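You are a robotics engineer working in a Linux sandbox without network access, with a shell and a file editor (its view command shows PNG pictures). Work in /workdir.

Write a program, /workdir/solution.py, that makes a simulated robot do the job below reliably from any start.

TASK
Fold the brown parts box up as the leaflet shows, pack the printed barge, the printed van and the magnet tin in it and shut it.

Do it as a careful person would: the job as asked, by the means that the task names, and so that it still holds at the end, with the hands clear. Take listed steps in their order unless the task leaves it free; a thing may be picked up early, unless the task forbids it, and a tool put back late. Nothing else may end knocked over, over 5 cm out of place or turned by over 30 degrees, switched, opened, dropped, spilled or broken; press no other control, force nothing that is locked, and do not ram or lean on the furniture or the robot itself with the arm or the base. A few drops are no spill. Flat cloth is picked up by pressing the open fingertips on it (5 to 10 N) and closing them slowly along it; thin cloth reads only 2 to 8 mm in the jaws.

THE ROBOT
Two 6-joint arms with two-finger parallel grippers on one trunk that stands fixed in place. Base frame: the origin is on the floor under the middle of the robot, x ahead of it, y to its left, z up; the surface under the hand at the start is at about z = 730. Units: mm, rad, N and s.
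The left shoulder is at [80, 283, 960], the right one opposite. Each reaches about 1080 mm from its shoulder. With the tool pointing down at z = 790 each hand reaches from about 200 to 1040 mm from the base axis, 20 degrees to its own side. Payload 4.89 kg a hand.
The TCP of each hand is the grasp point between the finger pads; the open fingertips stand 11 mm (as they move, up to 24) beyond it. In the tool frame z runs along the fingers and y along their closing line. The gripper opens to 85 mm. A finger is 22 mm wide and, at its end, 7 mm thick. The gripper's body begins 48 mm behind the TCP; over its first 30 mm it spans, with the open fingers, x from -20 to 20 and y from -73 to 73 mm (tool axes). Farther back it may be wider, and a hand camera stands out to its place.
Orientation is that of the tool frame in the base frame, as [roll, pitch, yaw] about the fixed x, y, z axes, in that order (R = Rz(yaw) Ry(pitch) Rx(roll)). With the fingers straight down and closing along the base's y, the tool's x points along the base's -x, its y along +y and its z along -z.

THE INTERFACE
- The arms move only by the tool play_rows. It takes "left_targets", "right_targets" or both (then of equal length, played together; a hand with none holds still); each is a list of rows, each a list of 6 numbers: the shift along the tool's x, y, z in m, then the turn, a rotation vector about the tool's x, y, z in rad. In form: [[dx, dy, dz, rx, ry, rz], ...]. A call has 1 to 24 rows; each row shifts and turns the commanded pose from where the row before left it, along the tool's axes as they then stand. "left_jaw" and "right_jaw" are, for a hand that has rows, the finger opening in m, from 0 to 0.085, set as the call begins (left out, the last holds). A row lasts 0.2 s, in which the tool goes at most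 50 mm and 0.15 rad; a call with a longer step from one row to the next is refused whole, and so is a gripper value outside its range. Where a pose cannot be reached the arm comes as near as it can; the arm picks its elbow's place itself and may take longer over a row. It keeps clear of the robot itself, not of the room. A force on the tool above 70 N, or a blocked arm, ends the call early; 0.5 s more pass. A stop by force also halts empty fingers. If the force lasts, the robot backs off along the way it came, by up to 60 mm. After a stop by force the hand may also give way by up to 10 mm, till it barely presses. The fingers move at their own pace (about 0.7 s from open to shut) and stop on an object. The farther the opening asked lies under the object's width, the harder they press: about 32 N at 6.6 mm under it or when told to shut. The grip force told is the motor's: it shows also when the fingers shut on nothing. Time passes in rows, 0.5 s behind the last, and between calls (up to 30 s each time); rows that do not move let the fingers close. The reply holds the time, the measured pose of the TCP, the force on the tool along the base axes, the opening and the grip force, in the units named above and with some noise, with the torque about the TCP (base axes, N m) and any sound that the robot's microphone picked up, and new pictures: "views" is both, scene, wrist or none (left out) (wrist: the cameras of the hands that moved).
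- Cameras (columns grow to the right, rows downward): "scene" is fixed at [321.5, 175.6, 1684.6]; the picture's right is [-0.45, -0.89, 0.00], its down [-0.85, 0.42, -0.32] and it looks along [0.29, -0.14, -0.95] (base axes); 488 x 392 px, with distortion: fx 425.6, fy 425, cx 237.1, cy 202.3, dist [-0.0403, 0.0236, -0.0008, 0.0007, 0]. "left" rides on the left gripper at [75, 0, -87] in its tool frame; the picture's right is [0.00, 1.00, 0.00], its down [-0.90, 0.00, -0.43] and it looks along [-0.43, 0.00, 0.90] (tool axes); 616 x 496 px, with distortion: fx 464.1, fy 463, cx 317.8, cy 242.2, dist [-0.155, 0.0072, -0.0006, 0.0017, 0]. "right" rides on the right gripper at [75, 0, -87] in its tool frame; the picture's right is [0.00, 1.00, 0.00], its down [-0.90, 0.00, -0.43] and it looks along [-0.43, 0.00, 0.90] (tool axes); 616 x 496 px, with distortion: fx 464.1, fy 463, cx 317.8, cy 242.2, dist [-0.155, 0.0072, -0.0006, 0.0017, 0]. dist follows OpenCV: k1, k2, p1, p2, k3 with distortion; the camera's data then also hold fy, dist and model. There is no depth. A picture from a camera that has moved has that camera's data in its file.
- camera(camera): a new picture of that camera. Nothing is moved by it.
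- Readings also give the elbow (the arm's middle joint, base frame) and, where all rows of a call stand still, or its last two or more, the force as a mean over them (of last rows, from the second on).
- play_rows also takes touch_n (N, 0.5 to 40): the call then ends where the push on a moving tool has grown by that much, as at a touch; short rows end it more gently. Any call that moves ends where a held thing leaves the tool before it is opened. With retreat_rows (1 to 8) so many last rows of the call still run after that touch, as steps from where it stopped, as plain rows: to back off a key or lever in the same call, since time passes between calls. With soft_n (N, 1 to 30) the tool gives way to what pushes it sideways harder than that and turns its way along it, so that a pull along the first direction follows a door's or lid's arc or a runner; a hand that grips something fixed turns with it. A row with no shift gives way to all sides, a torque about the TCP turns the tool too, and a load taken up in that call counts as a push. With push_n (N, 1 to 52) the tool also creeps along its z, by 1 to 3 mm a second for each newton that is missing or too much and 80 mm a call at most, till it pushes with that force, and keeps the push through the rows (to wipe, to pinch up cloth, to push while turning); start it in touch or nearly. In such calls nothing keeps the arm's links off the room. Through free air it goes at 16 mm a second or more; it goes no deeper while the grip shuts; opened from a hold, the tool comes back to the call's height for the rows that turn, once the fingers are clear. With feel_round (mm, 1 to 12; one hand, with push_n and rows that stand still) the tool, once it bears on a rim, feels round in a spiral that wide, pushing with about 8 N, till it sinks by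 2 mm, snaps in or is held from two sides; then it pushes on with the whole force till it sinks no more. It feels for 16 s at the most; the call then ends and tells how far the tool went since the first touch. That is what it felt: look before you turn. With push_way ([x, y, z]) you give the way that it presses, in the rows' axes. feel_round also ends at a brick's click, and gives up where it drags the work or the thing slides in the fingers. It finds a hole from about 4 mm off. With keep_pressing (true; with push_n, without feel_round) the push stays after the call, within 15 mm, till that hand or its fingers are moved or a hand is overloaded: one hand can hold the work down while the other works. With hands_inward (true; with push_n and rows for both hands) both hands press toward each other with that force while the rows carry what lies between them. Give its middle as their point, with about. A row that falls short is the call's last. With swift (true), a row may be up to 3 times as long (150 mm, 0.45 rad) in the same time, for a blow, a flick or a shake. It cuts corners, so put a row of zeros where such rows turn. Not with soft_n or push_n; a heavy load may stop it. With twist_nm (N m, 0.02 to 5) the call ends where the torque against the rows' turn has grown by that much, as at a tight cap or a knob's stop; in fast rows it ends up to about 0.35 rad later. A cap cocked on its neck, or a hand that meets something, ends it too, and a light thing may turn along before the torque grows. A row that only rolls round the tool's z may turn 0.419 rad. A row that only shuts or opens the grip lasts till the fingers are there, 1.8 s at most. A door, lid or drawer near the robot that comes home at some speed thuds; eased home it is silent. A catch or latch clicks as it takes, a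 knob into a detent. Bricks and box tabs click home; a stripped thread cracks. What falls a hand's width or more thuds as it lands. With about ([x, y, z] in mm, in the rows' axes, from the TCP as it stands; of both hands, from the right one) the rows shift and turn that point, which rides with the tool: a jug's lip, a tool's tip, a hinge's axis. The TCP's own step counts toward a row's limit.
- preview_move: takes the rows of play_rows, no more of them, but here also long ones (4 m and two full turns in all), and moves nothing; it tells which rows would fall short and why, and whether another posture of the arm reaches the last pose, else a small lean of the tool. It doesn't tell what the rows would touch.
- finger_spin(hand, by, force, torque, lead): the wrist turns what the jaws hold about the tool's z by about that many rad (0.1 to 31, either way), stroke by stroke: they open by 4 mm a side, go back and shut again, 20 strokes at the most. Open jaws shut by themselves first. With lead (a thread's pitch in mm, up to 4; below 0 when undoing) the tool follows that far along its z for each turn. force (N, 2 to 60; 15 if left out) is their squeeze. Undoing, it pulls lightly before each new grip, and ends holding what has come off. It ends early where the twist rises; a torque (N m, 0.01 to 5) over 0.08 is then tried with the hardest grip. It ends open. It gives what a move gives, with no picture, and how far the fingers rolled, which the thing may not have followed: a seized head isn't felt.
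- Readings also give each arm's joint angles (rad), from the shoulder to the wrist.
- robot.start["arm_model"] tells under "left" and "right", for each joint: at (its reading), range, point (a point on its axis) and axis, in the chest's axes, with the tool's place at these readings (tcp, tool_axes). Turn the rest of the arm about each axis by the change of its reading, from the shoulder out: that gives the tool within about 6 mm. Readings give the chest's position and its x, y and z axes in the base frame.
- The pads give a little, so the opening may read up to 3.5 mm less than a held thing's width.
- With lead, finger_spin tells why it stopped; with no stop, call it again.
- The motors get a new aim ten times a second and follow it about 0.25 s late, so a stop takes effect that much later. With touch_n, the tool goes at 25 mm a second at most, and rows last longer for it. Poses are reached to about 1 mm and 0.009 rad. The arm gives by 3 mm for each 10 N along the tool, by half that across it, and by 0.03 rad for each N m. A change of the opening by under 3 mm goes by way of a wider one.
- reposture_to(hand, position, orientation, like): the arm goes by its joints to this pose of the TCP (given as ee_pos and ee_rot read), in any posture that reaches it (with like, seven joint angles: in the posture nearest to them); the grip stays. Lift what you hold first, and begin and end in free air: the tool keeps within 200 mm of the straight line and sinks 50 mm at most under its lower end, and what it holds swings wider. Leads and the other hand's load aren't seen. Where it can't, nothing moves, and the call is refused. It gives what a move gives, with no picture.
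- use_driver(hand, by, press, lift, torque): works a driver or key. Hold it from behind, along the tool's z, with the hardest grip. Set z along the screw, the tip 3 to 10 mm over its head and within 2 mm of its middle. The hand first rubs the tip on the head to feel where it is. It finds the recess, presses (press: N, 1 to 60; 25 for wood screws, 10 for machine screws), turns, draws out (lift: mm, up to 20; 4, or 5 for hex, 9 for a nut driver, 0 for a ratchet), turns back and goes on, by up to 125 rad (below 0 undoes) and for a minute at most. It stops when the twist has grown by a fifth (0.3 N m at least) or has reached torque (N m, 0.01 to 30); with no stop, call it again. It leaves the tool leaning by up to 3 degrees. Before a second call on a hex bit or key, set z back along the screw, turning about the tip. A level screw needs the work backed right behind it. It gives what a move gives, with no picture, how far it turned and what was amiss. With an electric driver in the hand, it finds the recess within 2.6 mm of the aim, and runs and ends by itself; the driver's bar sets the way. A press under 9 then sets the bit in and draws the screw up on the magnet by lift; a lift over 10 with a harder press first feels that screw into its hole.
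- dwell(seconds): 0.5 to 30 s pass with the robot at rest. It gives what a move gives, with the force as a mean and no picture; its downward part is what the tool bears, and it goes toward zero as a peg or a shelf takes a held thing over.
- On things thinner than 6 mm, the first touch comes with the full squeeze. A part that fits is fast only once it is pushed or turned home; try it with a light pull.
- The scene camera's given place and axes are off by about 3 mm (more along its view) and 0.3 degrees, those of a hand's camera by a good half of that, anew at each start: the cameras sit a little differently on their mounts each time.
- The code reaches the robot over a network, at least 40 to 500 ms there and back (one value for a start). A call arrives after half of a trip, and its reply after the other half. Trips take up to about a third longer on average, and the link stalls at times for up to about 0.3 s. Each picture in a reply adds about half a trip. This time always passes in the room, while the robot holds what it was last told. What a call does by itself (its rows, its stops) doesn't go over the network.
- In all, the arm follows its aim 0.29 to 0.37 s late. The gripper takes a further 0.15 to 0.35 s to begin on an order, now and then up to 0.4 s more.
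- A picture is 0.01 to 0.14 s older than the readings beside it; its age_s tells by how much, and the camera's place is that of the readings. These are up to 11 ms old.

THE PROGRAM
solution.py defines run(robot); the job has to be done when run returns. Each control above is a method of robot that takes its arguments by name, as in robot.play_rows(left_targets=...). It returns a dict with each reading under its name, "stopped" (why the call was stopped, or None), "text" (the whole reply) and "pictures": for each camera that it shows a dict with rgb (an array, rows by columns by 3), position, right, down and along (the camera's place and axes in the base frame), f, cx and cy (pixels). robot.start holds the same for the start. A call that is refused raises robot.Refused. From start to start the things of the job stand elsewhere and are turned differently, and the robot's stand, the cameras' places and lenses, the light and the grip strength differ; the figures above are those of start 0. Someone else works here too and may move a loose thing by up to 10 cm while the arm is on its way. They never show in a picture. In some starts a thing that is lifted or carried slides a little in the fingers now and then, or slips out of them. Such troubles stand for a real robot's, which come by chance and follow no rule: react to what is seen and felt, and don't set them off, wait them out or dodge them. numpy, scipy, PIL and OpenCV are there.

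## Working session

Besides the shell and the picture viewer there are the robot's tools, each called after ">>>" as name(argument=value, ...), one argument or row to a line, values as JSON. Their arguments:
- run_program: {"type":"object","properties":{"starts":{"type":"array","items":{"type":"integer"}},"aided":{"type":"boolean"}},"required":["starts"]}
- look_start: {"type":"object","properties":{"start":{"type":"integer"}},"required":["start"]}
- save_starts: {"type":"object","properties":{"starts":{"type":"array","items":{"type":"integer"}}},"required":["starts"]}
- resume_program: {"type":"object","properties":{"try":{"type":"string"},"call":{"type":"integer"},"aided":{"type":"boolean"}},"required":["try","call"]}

Start 0 reads:
clock: 0.0
left_ee_pos: [665.1, 373.1, 964.2]
left_ee_rot: [-3.141, 0.0, 3.141]
left_force: [-0.3, 0.0, 0.0]
left_wrist_torque: [0.05, 0.01, 0.02]
left_opening: 85.4
left_grasp_force: 0.0
left_joint angles: [-0.145, 0.319, 0.0, 1.665, 1.984, 1.571, -0.145]
left_elbow: [195.7, 433.0, 1363.9]
right_ee_pos: [603.9, -200.0, 982.0]
right_ee_rot: [3.141, 0.0, -3.141]
right_force: [-1.2, -0.6, 0.5]
right_wrist_torque: [0.01, 0.02, -0.02]
right_opening: 85.2
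right_grasp_force: 0.1
right_joint angles: [0.154, 0.257, 0.0, 1.698, 1.957, 1.571, 0.154]
right_elbow: [163.3, -396.9, 1372.8]
chest position: [-0.0, 0.2, 960.1]
chest axes: [[1.0, 0.0, 0.0], [0.0, 1.0, 0.0], [0.0, 0.0, 1.0]]
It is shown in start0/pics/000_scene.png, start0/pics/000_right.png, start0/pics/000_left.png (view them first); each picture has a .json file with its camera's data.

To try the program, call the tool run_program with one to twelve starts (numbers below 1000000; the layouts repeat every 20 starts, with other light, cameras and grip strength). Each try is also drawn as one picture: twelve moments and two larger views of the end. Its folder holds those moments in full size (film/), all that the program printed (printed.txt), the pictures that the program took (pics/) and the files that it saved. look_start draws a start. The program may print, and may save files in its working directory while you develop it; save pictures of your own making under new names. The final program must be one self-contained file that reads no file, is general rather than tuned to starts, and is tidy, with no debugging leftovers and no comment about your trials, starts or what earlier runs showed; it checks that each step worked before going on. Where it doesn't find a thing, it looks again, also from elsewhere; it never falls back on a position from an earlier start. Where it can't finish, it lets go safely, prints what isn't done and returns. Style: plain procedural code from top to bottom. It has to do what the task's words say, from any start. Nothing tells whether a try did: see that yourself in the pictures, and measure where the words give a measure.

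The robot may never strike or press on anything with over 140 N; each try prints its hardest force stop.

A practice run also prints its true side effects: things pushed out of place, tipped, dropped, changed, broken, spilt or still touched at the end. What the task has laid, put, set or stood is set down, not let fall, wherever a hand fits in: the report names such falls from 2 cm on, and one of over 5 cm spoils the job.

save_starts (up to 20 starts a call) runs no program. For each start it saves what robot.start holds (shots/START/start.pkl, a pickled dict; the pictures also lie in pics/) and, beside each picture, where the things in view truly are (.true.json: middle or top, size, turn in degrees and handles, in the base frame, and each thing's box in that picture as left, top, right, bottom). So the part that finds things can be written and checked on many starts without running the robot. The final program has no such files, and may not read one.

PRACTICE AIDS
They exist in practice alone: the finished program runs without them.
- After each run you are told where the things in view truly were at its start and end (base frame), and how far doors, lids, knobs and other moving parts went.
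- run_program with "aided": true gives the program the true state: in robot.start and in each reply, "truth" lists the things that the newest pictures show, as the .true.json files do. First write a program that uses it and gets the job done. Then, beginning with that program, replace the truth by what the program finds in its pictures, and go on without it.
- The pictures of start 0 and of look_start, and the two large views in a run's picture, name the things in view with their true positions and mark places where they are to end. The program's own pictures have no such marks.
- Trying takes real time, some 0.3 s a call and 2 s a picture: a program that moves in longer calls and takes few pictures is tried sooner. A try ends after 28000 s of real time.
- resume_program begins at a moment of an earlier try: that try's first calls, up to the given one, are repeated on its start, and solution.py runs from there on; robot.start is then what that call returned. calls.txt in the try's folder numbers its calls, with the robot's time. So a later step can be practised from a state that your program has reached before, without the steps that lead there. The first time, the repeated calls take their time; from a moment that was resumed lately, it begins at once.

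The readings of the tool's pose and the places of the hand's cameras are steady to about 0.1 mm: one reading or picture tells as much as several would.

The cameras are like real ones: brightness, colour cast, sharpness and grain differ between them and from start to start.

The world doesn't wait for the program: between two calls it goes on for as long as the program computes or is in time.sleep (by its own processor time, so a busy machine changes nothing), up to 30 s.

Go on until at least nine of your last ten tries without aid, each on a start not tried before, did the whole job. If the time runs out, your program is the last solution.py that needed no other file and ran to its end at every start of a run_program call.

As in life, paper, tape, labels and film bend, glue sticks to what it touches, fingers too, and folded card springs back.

```bash
cd /workdir; ls -laR . | head -50; cat start0/pics/*.json; nproc; free -g; python3 -c "import cv2, scipy, numpy; print(cv2.__version__, scipy.__version__, numpy.__version__)"; pip list 2>/dev/null
```

```text
.:
total 16
drwxr-xr-x  4 agent agent 4096 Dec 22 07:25 .
drwxr-xr-x 22 root  root  4096 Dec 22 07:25 ..
drwxr-xr-x  2 agent agent 4096 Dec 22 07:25 pics
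drwxr-xr-x  3 agent agent 4096 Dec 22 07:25 start0

./pics:
total 8
drwxr-xr-x 2 agent agent 4096 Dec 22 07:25 .
drwxr-xr-x 4 agent agent 4096 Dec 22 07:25 ..

./start0:
total 12
drwxr-xr-x 3 agent agent 4096 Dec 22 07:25 .
drwxr-xr-x 4 agent agent 4096 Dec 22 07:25 ..
drwxr-xr-x 2 agent agent 4096 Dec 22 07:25 pics

./start0/pics:
total 1004
drwxr-xr-x 2 agent agent   4096 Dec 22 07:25 .
drwxr-xr-x 3 agent agent   4096 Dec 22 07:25 ..
-rw-r--r-- 1 agent agent    268 Jan  1  1970 000_left.json
-rw-r--r-- 1 agent agent 364533 Jan  1  1970 000_left.png
-rw-r--r-- 1 agent agent    271 Jan  1  1970 000_right.json
-rw-r--r-- 1 agent agent 354233 Jan  1  1970 000_right.png
-rw-r--r-- 1 agent agent    274 Jan  1  1970 000_scene.json
-rw-r--r-- 1 agent agent 284405 Jan  1  1970 000_scene.png
{"position": [589.8, 372.7, 1051.4], "right": [0.0005, 1.0, 0.0003], "down": [0.9021, -0.0005, 0.4316], "along": [0.4316, -0.0, -0.9021], "f": 464.1, "cx": 317.8, "cy": 242.2, "fy": 463.0, "dist": [-0.155, 0.0072, -0.0006, 0.0017, 0], "model": "radial", "age_s": 0.02}{"position": [529.7, -201.8, 1069.6], "right": [0.0009, 1.0, 0.0003], "down": [0.9019, -0.0009, 0.432], "along": [0.432, -0.0002, -0.9019], "f": 464.1, "cx": 317.8, "cy": 242.2, "fy": 463.0, "dist": [-0.155, 0.0072, -0.0006, 0.0017, 0], "model": "radial", "age_s": 0.022}{"position": [321.5, 175.6, 1684.6], "right": [-0.447, -0.8945, 0.0], "down": [-0.847, 0.4232, -0.3217], "along": [0.2878, -0.1438, -0.9468], "f": 425.6, "cx": 237.1, "cy": 202.3, "fy": 425.0, "dist": [-0.0403, 0.0236, -0.0008, 0.0007, 0], "model": "radial", "age_s": 0.036}2
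               total        used        free      shared  buff/cache   available
Mem:               3           0           3           0           0           3
Swap:              0           0           0
4.12.0 1.16.1 2.3.5
```

View /workdir/start0/pics/000_scene.png

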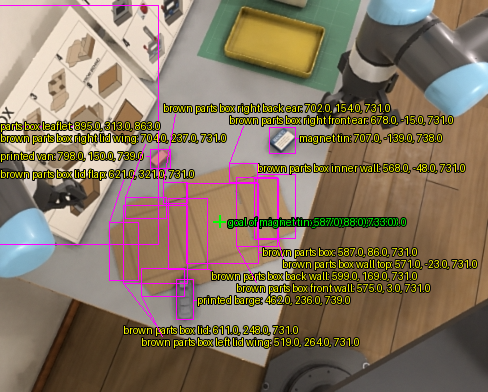

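View /workdir/start0/pics/000_right.png

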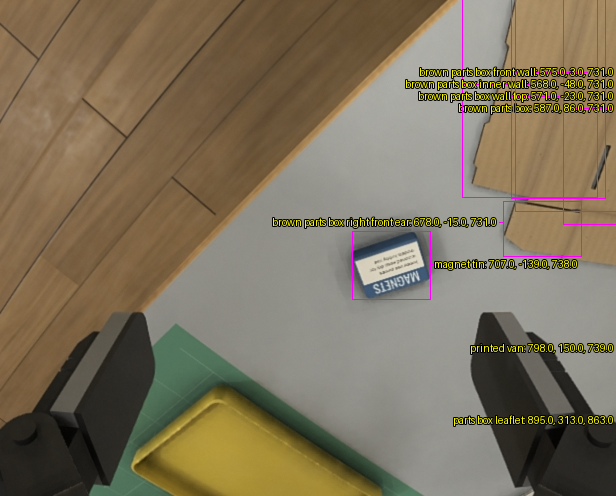

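View /workdir/start0/pics/000_left.png

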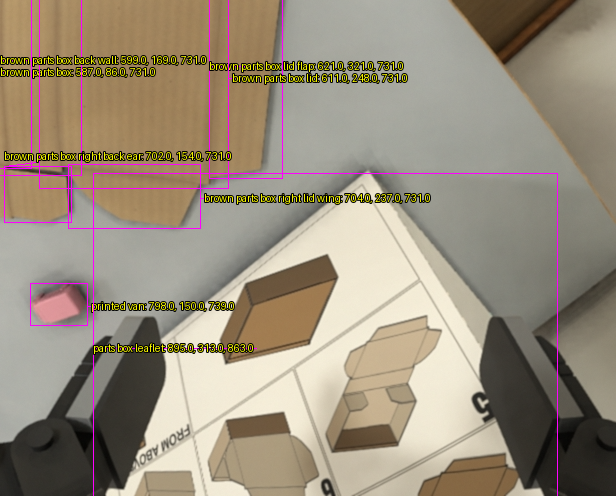

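>>> save_starts(
  starts=[0,1,2,3,4,5,6,7,8,9,10,11,12,13,14,15,16,17,18,19],
)

```text
shots/0: start.pkl, pics/000_scene.true.json, pics/000_right.true.json, pics/000_left.true.json
shots/1: start.pkl, pics/000_scene.true.json, pics/000_right.true.json, pics/000_left.true.json
shots/2: start.pkl, pics/000_scene.true.json, pics/000_right.true.json, pics/000_left.true.json
shots/3: start.pkl, pics/000_scene.true.json, pics/000_right.true.json, pics/000_left.true.json
shots/4: start.pkl, pics/000_scene.true.json, pics/000_right.true.json, pics/000_left.true.json
shots/5: start.pkl, pics/000_scene.true.json, pics/000_right.true.json, pics/000_left.true.json
shots/6: start.pkl, pics/000_scene.true.json, pics/000_right.true.json, pics/000_left.true.json
shots/7: start.pkl, pics/000_scene.true.json, pics/000_right.true.json, pics/000_left.true.json
shots/8: start.pkl, pics/000_scene.true.json, pics/000_right.true.json, pics/000_left.true.json
shots/9: start.pkl, pics/000_scene.true.json, pics/000_right.true.json, pics/000_left.true.json
shots/10: start.pkl, pics/000_scene.true.json, pics/000_right.true.json, pics/000_left.true.json
shots/11: start.pkl, pics/000_scene.true.json, pics/000_right.true.json, pics/000_left.true.json
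shots/12: start.pkl, pics/000_scene.true.json, pics/000_right.true.json, pics/000_left.true.json
shots/13: start.pkl, pics/000_scene.true.json, pics/000_right.true.json, pics/000_left.true.json
shots/14: start.pkl, pics/000_scene.true.json, pics/000_right.true.json, pics/000_left.true.json
shots/15: start.pkl, pics/000_scene.true.json, pics/000_right.true.json, pics/000_left.true.json
shots/16: start.pkl, pics/000_scene.true.json, pics/000_right.true.json, pics/000_left.true.json
shots/17: start.pkl, pics/000_scene.true.json, pics/000_right.true.json, pics/000_left.true.json
shots/18: start.pkl, pics/000_scene.true.json, pics/000_right.true.json, pics/000_left.true.json
shots/19: start.pkl, pics/000_scene.true.json, pics/000_right.true.json, pics/000_left.true.json
```

>>> look_start(
  start=1,
)

```text
clock: 0.0
left_ee_pos: [713.5, 247.7, 978.9]
left_ee_rot: [-3.141, 0.0, -3.141]
left_force: [-0.4, -0.2, 0.4]
left_wrist_torque: [-0.02, 0.02, 0.01]
left_opening: 84.8
left_grasp_force: 0.0
left_joint angles: [0.058, 0.461, 0.0, 1.421, 1.881, 1.571, 0.058]
left_elbow: [248.5, 398.8, 1340.7]
right_ee_pos: [580.5, -319.5, 1048.4]
right_ee_rot: [-3.142, 0.0, 3.141]
right_force: [-0.5, -0.4, 0.2]
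right_wrist_torque: [-0.02, -0.02, -0.01]
right_opening: 85.3
right_grasp_force: 0.1
right_joint angles: [-0.065, 0.075, 0.0, 1.735, 1.812, 1.571, -0.065]
right_elbow: [92.5, -415.3, 1383.1]
chest position: [-0.1, 0.1, 959.9]
chest axes: [[1.0, 0.0, 0.0], [0.0, 1.0, 0.0], [0.0, 0.0, 1.0]]
pictures: runs/002_start1/pics/000_scene.png, runs/002_start1/pics/000_right.png, runs/002_start1/pics/000_left.png
```

```bash
cd /workdir; ls; ls shots/0 shots/0/pics; python3 -c "
import json
d=json.load(open('shots/0/pics/000_scene.true.json'))
print(json.dumps(d,indent=0).replace('\n',' '))
"; python3 -c "
import pickle
d=pickle.load(open('shots/0/start.pkl','rb'))
for k,v in d.items():
    if k!='pictures': print(k,':',v)
print({k:(v if k!='rgb' else v.shape) for k,v in d['pictures']['scene'].items()})
"
```

```text
pics
runs
shots
start0
shots/0:
pics
start.pkl

shots/0/pics:
000_left.json
000_left.png
000_left.true.json
000_right.json
000_right.png
000_right.true.json
000_scene.json
000_scene.png
000_scene.true.json
{ "time_s": 0.0, "things": [ { "name": "brown parts box", "centre": [ 587.0, 86.0, 731.0 ], "size": [ 163.0, 123.0, 3.0 ], "yaw": -8.0, "tilt": 0, "foot_top_z": [ 730.0, 733.0 ], "box": [ 186, 183, 258, 263 ] }, { "name": "printed barge", "centre": [ 462.0, 236.0, 739.0 ], "size": [ 86.0, 31.0, 18.0 ], "yaw": 159.0, "tilt": 0, "foot_top_z": [ 730.0, 749.0 ], "box": [ 176, 279, 193, 319 ] }, { "name": "brown parts box inside", "top": [ 587.0, 88.0, 733.0 ], "size": [ 136.0, 86.0 ], "yaw": -8.0 }, { "name": "printed van", "centre": [ 798.0, 150.0, 739.0 ], "size": [ 48.0, 24.0, 19.0 ], "yaw": -70.0, "tilt": 0, "foot_top_z": [ 730.0, 749.0 ], "box": [ 150, 149, 170, 168 ] }, { "name": "magnet tin", "centre": [ 707.0, -139.0, 738.0 ], "size": [ 54.0, 40.0, 17.0 ], "yaw":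 -70.0, "tilt": 0, "foot_top_z": [ 730.0, 747.0 ], "box": [ 269, 127, 295, 153 ] }, { "name": "brown parts box lid flap", "centre": [ 621.0, 321.0, 731.0 ], "handles": [ [ 623.0, 332.0, 731.0 ] ], "moves": "turns", "axis": [ 0.99, -0.14, 0.0 ], "pivot": [ 619.0, 303.0, 731.0 ], "now": 0.0, "shut_open": [ 90.0, 0.0 ], "box": [ 109, 222, 138, 280 ] }, { "name": "brown parts box lid", "centre": [ 611.0, 248.0, 731.0 ], "moves": "turns", "axis": [ 0.99, -0.14, 0.0 ], "pivot": [ 603.0, 192.0, 731.0 ], "now": -0.0, "shut_open": [ 90.0, 0.0 ], "box": [ 123, 205, 187, 283 ] }, { "name": "brown parts box right lid wing", "centre": [ 704.0, 237.0, 731.0 ], "handles": [ [ 717.0, 245.0, 731.0 ] ], "moves": "turns", "axis": [ -0.14, -0.99, 0.0 ], "pivot": [ 687.0, 237.0, 731.0 ], "now": 0.0, "shut_open": [ 90.0, 0.0 ], "box": [ 125, 197, 166, 218 ] }, { "name": "parts box leaflet", "centre": [ 895.0, 313.0, 863.0 ], "size": [ 420.0, 193.0, 265.0 ], "yaw": -49.0, "tilt": 0, "foot_top_z": [ 730.0, 995.0 ], "box": [ -13, 5, 158, 244 ] }, { "name": "brown parts box inner wall", "centre": [ 568.0, -48.0, 731.0 ], "handles": [ [ 566.0, -62.0, 731.0 ] ], "moves": "turns", "axis": [ -0.99, 0.14, 0.0 ], "pivot": [ 571.0, -26.0, 731.0 ], "now": -0.0, "shut_open": [ 90.0, 0.0 ], "box": [ 257, 174, 295, 238 ] }, { "name": "brown parts box left lid wing", "centre": [ 519.0, 264.0, 731.0 ], "handles": [ [ 508.0, 276.0, 731.0 ] ], "moves": "turns", "axis": [ 0.14, 0.99, 0.0 ], "pivot": [ 535.0, 259.0, 731.0 ], "now": 0.0, "shut_open": [ 90.0, 0.0 ], "box": [ 141, 268, 184, 296 ] }, { "name": "brown parts box wall top", "centre": [ 571.0, -23.0, 731.0 ], "moves": "turns", "axis": [ -0.99, 0.14, 0.0 ], "pivot": [ 572.0, -19.0, 731.0 ], "now": -0.0, "shut_open": [ 90.0, 0.0 ], "box": [ 254, 178, 278,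 239 ] }, { "name": "brown parts box back wall", "centre": [ 599.0, 169.0, 731.0 ], "moves": "turns", "axis": [ 0.99, -0.14, 0.0 ], "pivot": [ 596.0, 147.0, 731.0 ], "now": 0.0, "shut_open": [ 90.0, 0.0 ], "box": [ 168, 198, 207, 269 ] }, { "name": "brown parts box right front ear", "centre": [ 678.0, -15.0, 731.0 ], "handles": [ [ 670.0, -36.0, 731.0 ] ], "moves": "turns", "axis": [ -0.99, 0.14, 0.0 ], "pivot": [ 682.0, 13.0, 731.0 ], "now": -0.0, "shut_open": [ 90.0, 0.0 ], "box": [ 229, 163, 257, 182 ] }, { "name": "brown parts box right back ear", "centre": [ 702.0, 154.0, 731.0 ], "handles": [ [ 701.0, 173.0, 731.0 ] ], "moves": "turns", "axis": [ 0.99, -0.14, 0.0 ], "pivot": [ 699.0, 129.0, 731.0 ], "now": 0.0, "shut_open": [ 90.0, 0.0 ], "box": [ 163, 182, 187, 203 ] }, { "name": "brown parts box front wall", "centre": [ 575.0, 3.0, 731.0 ], "moves": "turns", "axis": [ -0.99, 0.14, 0.0 ], "pivot": [ 578.0, 25.0, 731.0 ], "now": -0.0, "shut_open": [ 90.0, 0.0 ], "box": [ 236, 177, 277, 246 ] } ] }
stopped : None
text : clock: 0.0
left_ee_pos: [665.1, 373.1, 964.2]
left_ee_rot: [-3.141, 0.0, 3.141]
left_force: [-0.3, 0.0, 0.0]
left_wrist_torque: [0.05, 0.01, 0.02]
left_opening: 85.4
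left_grasp_force: 0.0
left_joint angles: [-0.145, 0.319, 0.0, 1.665, 1.984, 1.571, -0.145]
left_elbow: [195.7, 433.0, 1363.9]
right_ee_pos: [603.9, -200.0, 982.0]
right_ee_rot: [3.141, 0.0, -3.141]
right_force: [-1.2, -0.6, 0.5]
right_wrist_torque: [0.01, 0.02, -0.02]
right_opening: 85.2
right_grasp_force: 0.1
right_joint angles: [0.154, 0.257, 0.0, 1.698, 1.957, 1.571, 0.154]
right_elbow: [163.3, -396.9, 1372.8]
chest position: [-0.0, 0.2, 960.1]
chest axes: [[1.0, 0.0, 0.0], [0.0, 1.0, 0.0], [0.0, 0.0, 1.0]]
clock : 0.0
left_ee_pos : [665.1, 373.1, 964.2]
left_ee_rot : [-3.141, 0.0, 3.141]
left_force : [-0.3, 0.0, 0.0]
left_wrist_torque : [0.05, 0.01, 0.02]
left_opening : 85.4
left_grasp_force : 0.0
left_joint angles : [-0.145, 0.319, 0.0, 1.665, 1.984, 1.571, -0.145]
left_elbow : [195.7, 433.0, 1363.9]
right_ee_pos : [603.9, -200.0, 982.0]
right_ee_rot : [3.141, 0.0, -3.141]
right_force : [-1.2, -0.6, 0.5]
right_wrist_torque : [0.01, 0.02, -0.02]
right_opening : 85.2
right_grasp_force : 0.1
right_joint angles : [0.154, 0.257, 0.0, 1.698, 1.957, 1.571, 0.154]
right_elbow : [163.3, -396.9, 1372.8]
chest position : [-0.0, 0.2, 960.1]
chest axes : [[1.0, 0.0, 0.0], [0.0, 1.0, 0.0], [0.0, 0.0, 1.0]]
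arm_model : {'left': {'at': [-0.14521, 0.3187, 0.0, 1.66539, 1.98409, 1.57062, -0.14521], 'range': [[-2.96706, 2.96706], [-1.65806, 1.95477], [0.0, 0.0], [0.03491, 2.86234], [-1.15192, 4.76475], [-2.96706, 2.96706], [-3.05433, 3.05433]], 'point': [[60.0, 420.0, 0.0], [80.0, 283.5, 0.0], [80.0, 283.5, 0.0], [192.8, 432.3, 403.6], [548.0, 484.3, 246.2], [566.4, 358.6, 246.2], [665.3, 373.1, 146.1]], 'axis': [[0.0, 0.0, -1.0], [-0.1447, 0.9895, 0.0], [0.0, 0.0, 0.0], [-0.1447, 0.9895, 0.0], [0.1447, -0.9895, 0.0], [0.9895, 0.1447, -0.0001], [0.0001, 0.0001, 1.0]], 'slides': [False, False, False, False, False, False, False], 'tcp': [665.3, 373.1, 4.1], 'tool_axes': [[-1.0, -0.0001, 0.0001], [-0.0001, 1.0, -0.0001], [-0.0001, -0.0001, -1.0]]}, 'right': {'at': [0.15376, 0.25674, 0.0, 1.69908, 1.95582, 1.57062, 0.15376], 'range': [[-2.96706, 2.96706], [-1.65806, 1.95477], [0.0, 0.0], [0.03491, 2.86234], [-1.15192, 4.76475], [-2.96706, 2.96706], [-3.05433, 3.05433]], 'point': [[60.0, -420.0, 0.0], [38.9, -283.6, 0.0], [38.9, -283.6, 0.0], [165.6, -396.6, 411.1], [524.6, -340.9, 263.9], [505.2, -215.4, 263.9], [604.0, -200.1, 163.9]], 'axis': [[0.0, 0.0, 1.0], [-0.1531, 0.9882, 0.0], [0.0, 0.0, 0.0], [-0.1531, 0.9882, 0.0], [0.1531, -0.9882, 0.0], [-0.9882, -0.1531, -0.0001], [0.0001, 0.0002, -1.0]], 'slides': [False, False, False, False, False, False, False], 'tcp': [604.0, -200.1, 21.8], 'tool_axes': [[-1.0, 0.0001, -0.0001], [0.0001, 1.0, 0.0002], [0.0001, 0.0002, -1.0]]}}
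{'position': array([ 321.5,  175.6, 1684.6]), 'right': array([-0.447 , -0.8945,  0.    ]), 'down': array([-0.847 ,  0.4232, -0.3217]), 'along': array([ 0.2878, -0.1438, -0.9468]), 'f': 425.6, 'cx': 237.1, 'cy': 202.3, 'fy': 425.0, 'dist': array([-0.0403,  0.0236, -0.0008,  0.0007,  0.    ]), 'model': 'radial', 'age_s': 0.036, 'rgb': (392, 488, 3)}
```

View /workdir/runs/002_start1/pics/000_scene.png

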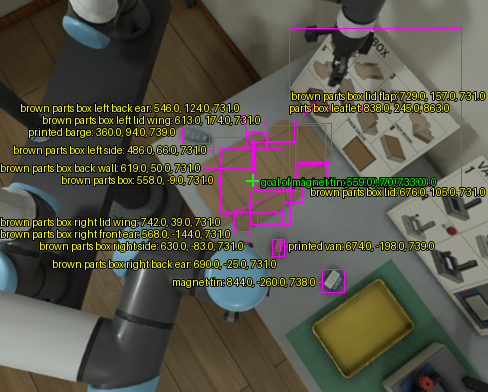

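```bash
cd /workdir; mkdir -p tmp; cat > tmp/mont.py <<'EOF'
import pickle, numpy as np, cv2, json
ims=[]
for s in range(20):
    d=pickle.load(open(f'shots/{s}/start.pkl','rb'))
    im=d['pictures']['scene']['rgb'].copy()
    cv2.putText(im,str(s),(5,25),0,0.9,(255,0,0),2)
    ims.append(im)
    t={}
    for c in ['scene','left','right']:
        for th in json.load(open(f'shots/{s}/pics/000_{c}.true.json'))['things']:
            t[th['name']]=th
    print(s,'cam',d['pictures']['scene']['position'],im.shape,'L',d['left_ee_pos'],'R',d['right_ee_pos'], 'chest', d['chest position'])
    for n in ['brown parts box','brown parts box inside','printed barge','printed van','magnet tin','parts box leaflet']:
        if n in t: print('    ',n,t[n].get('centre',t[n].get('top')),t[n]['size'],t[n]['yaw'])
    print('   others',[n for n in t if not n.startswith('brown') and n not in ['printed barge','printed van','magnet tin','parts box leaflet']])
for k in range(2):
    rows=[np.hstack([cv2.resize(i,(488,392)) for i in ims[k*12+r*4:k*12+r*4+4]]) for r in range(3 if k==0 else 2)]
    cv2.imwrite(f'tmp/m{k}.png',np.vstack(rows)[:,:,::-1])
EOF
python3 tmp/mont.py
```

```text
0 cam [ 321.5  175.6 1684.6] (392, 488, 3) L [665.1, 373.1, 964.2] R [603.9, -200.0, 982.0] chest [-0.0, 0.2, 960.1]
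     brown parts box [587.0, 86.0, 731.0] [163.0, 123.0, 3.0] -8.0
     brown parts box inside [587.0, 88.0, 733.0] [136.0, 86.0] -8.0
     printed barge [462.0, 236.0, 739.0] [86.0, 31.0, 18.0] 159.0
     printed van [798.0, 150.0, 739.0] [48.0, 24.0, 19.0] -70.0
     magnet tin [707.0, -139.0, 738.0] [54.0, 40.0, 17.0] -70.0
     parts box leaflet [895.0, 313.0, 863.0] [420.0, 193.0, 265.0] -49.0
   others []
1 cam [ 580.1 -332.5 1741.5] (392, 488, 3) L [713.5, 247.7, 978.9] R [580.5, -319.5, 1048.4] chest [-0.1, 0.1, 959.9]
     brown parts box [558.0, -9.0, 731.0] [163.0, 123.0, 3.0] -46.0
     brown parts box inside [559.0, -7.0, 733.0] [136.0, 86.0] -46.0
     printed barge [360.0, 94.0, 739.0] [86.0, 31.0, 18.0] 172.0
     printed van [674.0, -198.0, 739.0] [48.0, 24.0, 19.0] -97.0
     magnet tin [844.0, -260.0, 738.0] [54.0, 40.0, 17.0] -115.0
     parts box leaflet [838.0, 245.0, 863.0] [420.0, 193.0, 265.0] -44.0
   others []
2 cam [ 191.5 -197.9 2042.2] (392, 488, 3) L [647.2, 228.9, 1060.9] R [546.8, -294.0, 975.8] chest [0.1, -0.1, 960.0]
     brown parts box [553.0, -80.0, 731.0] [163.0, 123.0, 3.0] -48.0
     brown parts box inside [554.0, -78.0, 733.0] [136.0, 86.0] -48.0
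     printed barge [508.0, 214.0, 739.0] [86.0, 31.0, 18.0] -103.0
     printed van [780.0, -126.0, 739.0] [48.0, 24.0, 19.0] -110.0
     magnet tin [693.0, -239.0, 738.0] [54.0, 40.0, 17.0] -47.0
     parts box leaflet [777.0, 238.0, 863.0] [420.0, 193.0, 265.0] -31.0
   others []
3 cam [ 419.3   46.8 1762.8] (392, 488, 3) L [703.0, 390.2, 1032.3] R [541.6, -144.3, 1028.9] chest [-0.0, -0.1, 960.0]
     brown parts box [586.0, 196.0, 731.0] [163.0, 123.0, 3.0] 136.0
     brown parts box inside [585.0, 195.0, 733.0] [136.0, 86.0] 136.0
     printed barge [324.0, 181.0, 739.0] [86.0, 31.0, 18.0] 177.0
     printed van [803.0, -25.0, 739.0] [48.0, 24.0, 19.0] -148.0
     magnet tin [677.0, -3.0, 738.0] [54.0, 40.0, 17.0] -104.0
     parts box leaflet [813.0, 381.0, 863.0] [420.0, 193.0, 265.0] -46.0
   others []
4 cam [ 610.5 -218.3 1723. ] (392, 488, 3) L [641.3, 83.8, 963.8] R [571.0, -350.2, 1048.0] chest [-0.0, -0.1, 960.1]
     brown parts box [579.0, -155.0, 731.0] [163.0, 123.0, 3.0] -36.0
     brown parts box inside [580.0, -153.0, 733.0] [136.0, 86.0] -36.0
     printed barge [545.0, 154.0, 739.0] [86.0, 31.0, 18.0] -21.0
     printed van [738.0, -257.0, 739.0] [48.0, 24.0, 19.0] -53.0
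     magnet tin [832.0, -190.0, 738.0] [54.0, 40.0, 17.0] 49.0
     parts box leaflet [892.0, 181.0, 863.0] [420.0, 193.0, 265.0] -42.0
   others []
5 cam [ 577.5  -64.4 1740.8] (392, 488, 3) L [689.9, 250.7, 1036.2] R [698.5, -234.4, 992.0] chest [-0.0, 0.1, 959.9]
     brown parts box [593.0, 63.0, 731.0] [163.0, 123.0, 3.0] -80.0
     brown parts box inside [594.0, 64.0, 733.0] [136.0, 86.0] -80.0
     printed barge [465.0, 215.0, 739.0] [86.0, 31.0, 18.0] -133.0
     printed van [744.0, -90.0, 739.0] [48.0, 24.0, 19.0] 139.0
     magnet tin [872.0, -106.0, 738.0] [54.0, 40.0, 17.0] 98.0
     parts box leaflet [856.0, 361.0, 863.0] [420.0, 193.0, 265.0] -48.0
   others []
6 cam [ 345.7  -94.7 1739.1] (392, 488, 3) L [630.7, 172.0, 1051.9] R [632.0, -349.5, 1059.7] chest [0.1, -0.1, 959.9]
     brown parts box [600.0, -71.0, 731.0] [163.0, 123.0, 3.0] -22.0
     brown parts box inside [601.0, -69.0, 733.0] [136.0, 86.0] -22.0
     printed barge [479.0, 138.0, 739.0] [86.0, 31.0, 18.0] 132.0
     printed van [800.0, -114.0, 739.0] [48.0, 24.0, 19.0] -150.0
     magnet tin [759.0, -343.0, 738.0] [54.0, 40.0, 17.0] -76.0
     parts box leaflet [860.0, 228.0, 863.0] [420.0, 193.0, 265.0] -46.0
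   others []
7 cam [ 301.6  -72.7 1728.8] (392, 488, 3) L [533.0, 173.4, 1005.6] R [644.1, -394.7, 1065.5] chest [0.1, -0.3, 959.9]
     brown parts box [528.0, -58.0, 731.0] [163.0, 123.0, 3.0] -78.0
     brown parts box inside [529.0, -57.0, 733.0] [136.0, 86.0] -78.0
     printed barge [587.0, 224.0, 739.0] [86.0, 31.0, 18.0] 150.0
     printed van [776.0, -177.0, 739.0] [48.0, 24.0, 19.0] 0.0
     magnet tin [530.0, -258.0, 738.0] [54.0, 40.0, 17.0] 81.0
   others ['thumb nut', 'yellow tray']
8 cam [ 331.5 -199.3 1690. ] (392, 488, 3) L [673.5, 214.1, 974.2] R [649.6, -457.0, 976.0] chest [0.1, -0.0, 959.9]
     brown parts box [626.0, -57.0, 731.0] [163.0, 123.0, 3.0] -31.0
     brown parts box inside [627.0, -55.0, 733.0] [136.0, 86.0] -31.0
     printed barge [440.0, 83.0, 739.0] [86.0, 31.0, 18.0] -97.0
     printed van [789.0, -259.0, 739.0] [48.0, 24.0, 19.0] -179.0
     magnet tin [808.0, -132.0, 738.0] [54.0, 40.0, 17.0] -107.0
     parts box leaflet [903.0, 242.0, 863.0] [420.0, 193.0, 265.0] -48.0
   others []
9 cam [ 386.7  -98.3 1651.8] (392, 488, 3) L [647.2, 291.9, 1033.3] R [667.2, -226.4, 1056.5] chest [-0.0, -0.1, 960.0]
     brown parts box [735.0, 117.0, 731.0] [163.0, 123.0, 3.0] 123.0
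     brown parts box inside [734.0, 116.0, 733.0] [136.0, 86.0] 123.0
     printed barge [494.0, 232.0, 739.0] [86.0, 31.0, 18.0] -1.0
     printed van [736.0, -180.0, 739.0] [48.0, 24.0, 19.0] 60.0
     magnet tin [764.0, -88.0, 738.0] [54.0, 40.0, 17.0] -96.0
     parts box leaflet [918.0, 310.0, 863.0] [420.0, 193.0, 265.0] -45.0
   others []
10 cam [ 4.4810e+02 -9.0000e-01  1.7326e+03] (392, 488, 3) L [564.4, 367.2, 1009.1] R [544.8, -132.1, 1016.3] chest [-0.2, -0.1, 960.1]
     brown parts box [593.0, 105.0, 731.0] [163.0, 123.0, 3.0] 13.0
     brown parts box inside [593.0, 106.0, 733.0] [136.0, 86.0] 13.0
     printed barge [396.0, 168.0, 739.0] [86.0, 31.0, 18.0] -114.0
     printed van [754.0, -138.0, 739.0] [48.0, 24.0, 19.0] 134.0
     magnet tin [766.0, -24.0, 738.0] [54.0, 40.0, 17.0] 137.0
     parts box leaflet [857.0, 328.0, 863.0] [420.0, 193.0, 265.0] -49.0
   others []
11 cam [ 551.2 -304.8 1676.1] (392, 488, 3) L [649.9, 374.0, 1049.4] R [735.2, -297.3, 965.6] chest [0.1, 0.1, 960.1]
     brown parts box [629.0, 71.0, 731.0] [163.0, 123.0, 3.0] -70.0
     brown parts box inside [631.0, 72.0, 733.0] [136.0, 86.0] -70.0
     printed barge [549.0, 279.0, 739.0] [86.0, 31.0, 18.0] -166.0
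     printed van [761.0, -141.0, 739.0] [48.0, 24.0, 19.0] 179.0
     magnet tin [927.0, -118.0, 738.0] [54.0, 40.0, 17.0] -22.0
     parts box leaflet [919.0, 303.0, 863.0] [420.0, 193.0, 265.0] -47.0
   others ['yellow tray']
12 cam [ 634.6 -430.  1647.5] (392, 488, 3) L [583.0, 121.3, 988.8] R [480.2, -380.0, 965.6] chest [-0.0, -0.0, 960.0]
     brown parts box [596.0, -115.0, 731.0] [163.0, 123.0, 3.0] -58.0
     brown parts box inside [597.0, -114.0, 733.0] [136.0, 86.0] -58.0
     printed barge [523.0, 88.0, 739.0] [86.0, 31.0, 18.0] -174.0
     printed van [730.0, -356.0, 739.0] [48.0, 24.0, 19.0] -114.0
     magnet tin [819.0, -185.0, 738.0] [54.0, 40.0, 17.0] 2.0
     parts box leaflet [868.0, 148.0, 863.0] [420.0, 193.0, 265.0] -46.0
   others []
13 cam [ 161.6  -73.9 1717.7] (392, 488, 3) L [669.1, 175.7, 1003.7] R [589.0, -241.0, 979.2] chest [-0.1, 0.1, 959.9]
     brown parts box [403.0, 25.0, 731.0] [163.0, 123.0, 3.0] -79.0
     brown parts box inside [404.0, 25.0, 733.0] [136.0, 86.0] -79.0
     printed barge [413.0, 232.0, 739.0] [86.0, 31.0, 18.0] -52.0
     printed van [350.0, -232.0, 739.0] [48.0, 24.0, 19.0] -60.0
     magnet tin [505.0, -167.0, 738.0] [54.0, 40.0, 17.0] -91.0
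     parts box leaflet [803.0, 68.0, 863.0] [420.0, 193.0, 265.0] -88.0
   others ['vat film leaflet', 'yellow tray']
14 cam [ 531.9 -156.5 1723.7] (392, 488, 3) L [556.2, 233.9, 972.1] R [647.8, -331.1, 1022.6] chest [0.0, 0.0, 959.8]
     brown parts box [711.0, -56.0, 731.0] [163.0, 123.0, 3.0] -74.0
     brown parts box inside [712.0, -55.0, 733.0] [136.0, 86.0] -74.0
     printed barge [633.0, 168.0, 739.0] [86.0, 31.0, 18.0] -128.0
     printed van [1000.0, -129.0, 739.0] [48.0, 24.0, 19.0] 139.0
     magnet tin [837.0, -254.0, 738.0] [54.0, 40.0, 17.0] -71.0
     parts box leaflet [958.0, 199.0, 863.0] [420.0, 193.0, 265.0] -46.0
   others []
15 cam [ 242.9  -34.2 1693.8] (392, 488, 3) L [560.0, -28.5, 1037.3] R [411.0, -472.4, 1009.0] chest [0.0, -0.0, 959.9]
     brown parts box [337.0, -354.0, 731.0] [163.0, 123.0, 3.0] -52.0
     brown parts box inside [339.0, -353.0, 733.0] [136.0, 86.0] -52.0
     printed barge [416.0, -125.0, 739.0] [86.0, 31.0, 18.0] -141.0
     printed van [516.0, -637.0, 739.0] [48.0, 24.0, 19.0] -128.0
     magnet tin [344.0, -623.0, 738.0] [54.0, 40.0, 17.0] -78.0
   others []
16 cam [ 672.  -320.4 1664.5] (392, 488, 3) L [536.4, 163.1, 1041.3] R [682.1, -354.0, 1009.0] chest [0.1, -0.1, 959.9]
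     brown parts box [603.0, -90.0, 731.0] [163.0, 123.0, 3.0] -48.0
     brown parts box inside [604.0, -89.0, 733.0] [136.0, 86.0] -48.0
     printed barge [492.0, 122.0, 739.0] [86.0, 31.0, 18.0] 179.0
     printed van [893.0, -56.0, 739.0] [48.0, 24.0, 19.0] 131.0
     magnet tin [806.0, -162.0, 738.0] [54.0, 40.0, 17.0] 145.0
   others []
17 cam [ 307.9  143.5 1673.8] (392, 488, 3) L [627.9, 322.9, 1046.5] R [616.9, -213.3, 1021.4] chest [-0.1, -0.1, 960.1]
     brown parts box [555.0, -34.0, 731.0] [163.0, 123.0, 3.0] -37.0
     brown parts box inside [556.0, -32.0, 733.0] [136.0, 86.0] -37.0
     printed barge [416.0, 135.0, 739.0] [86.0, 31.0, 18.0] -168.0
     printed van [740.0, -65.0, 739.0] [48.0, 24.0, 19.0] -167.0
     magnet tin [818.0, 21.0, 738.0] [54.0, 40.0, 17.0] -101.0
     parts box leaflet [873.0, 267.0, 863.0] [420.0, 193.0, 265.0] -48.0
   others []
18 cam [ 545.8 -229.9 1721.6] (392, 488, 3) L [618.1, 331.6, 1004.0] R [577.8, -227.5, 990.3] chest [-0.2, -0.2, 959.9]
     brown parts box [600.0, 47.0, 731.0] [163.0, 123.0, 3.0] 127.0
     brown parts box inside [599.0, 46.0, 733.0] [136.0, 86.0] 127.0
     printed barge [402.0, 156.0, 739.0] [86.0, 31.0, 18.0] -113.0
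     printed van [821.0, 76.0, 739.0] [48.0, 24.0, 19.0] 130.0
     magnet tin [940.0, 43.0, 738.0] [54.0, 40.0, 17.0] -134.0
     parts box leaflet [886.0, 314.0, 863.0] [420.0, 193.0, 265.0] -45.0
   others []
19 cam [ 583.2 -148.5 1734.3] (392, 488, 3) L [565.9, 245.5, 992.3] R [700.4, -285.0, 1038.5] chest [-0.1, -0.1, 959.8]
     brown parts box [726.0, 23.0, 731.0] [163.0, 123.0, 3.0] 53.0
     brown parts box inside [725.0, 24.0, 733.0] [136.0, 86.0] 53.0
     printed barge [433.0, 63.0, 739.0] [86.0, 31.0, 18.0] -16.0
     printed van [821.0, -201.0, 739.0] [48.0, 24.0, 19.0] -77.0
     magnet tin [701.0, -188.0, 738.0] [54.0, 40.0, 17.0] 65.0
     parts box leaflet [880.0, 278.0, 863.0] [420.0, 193.0, 265.0] -42.0
   others []
```

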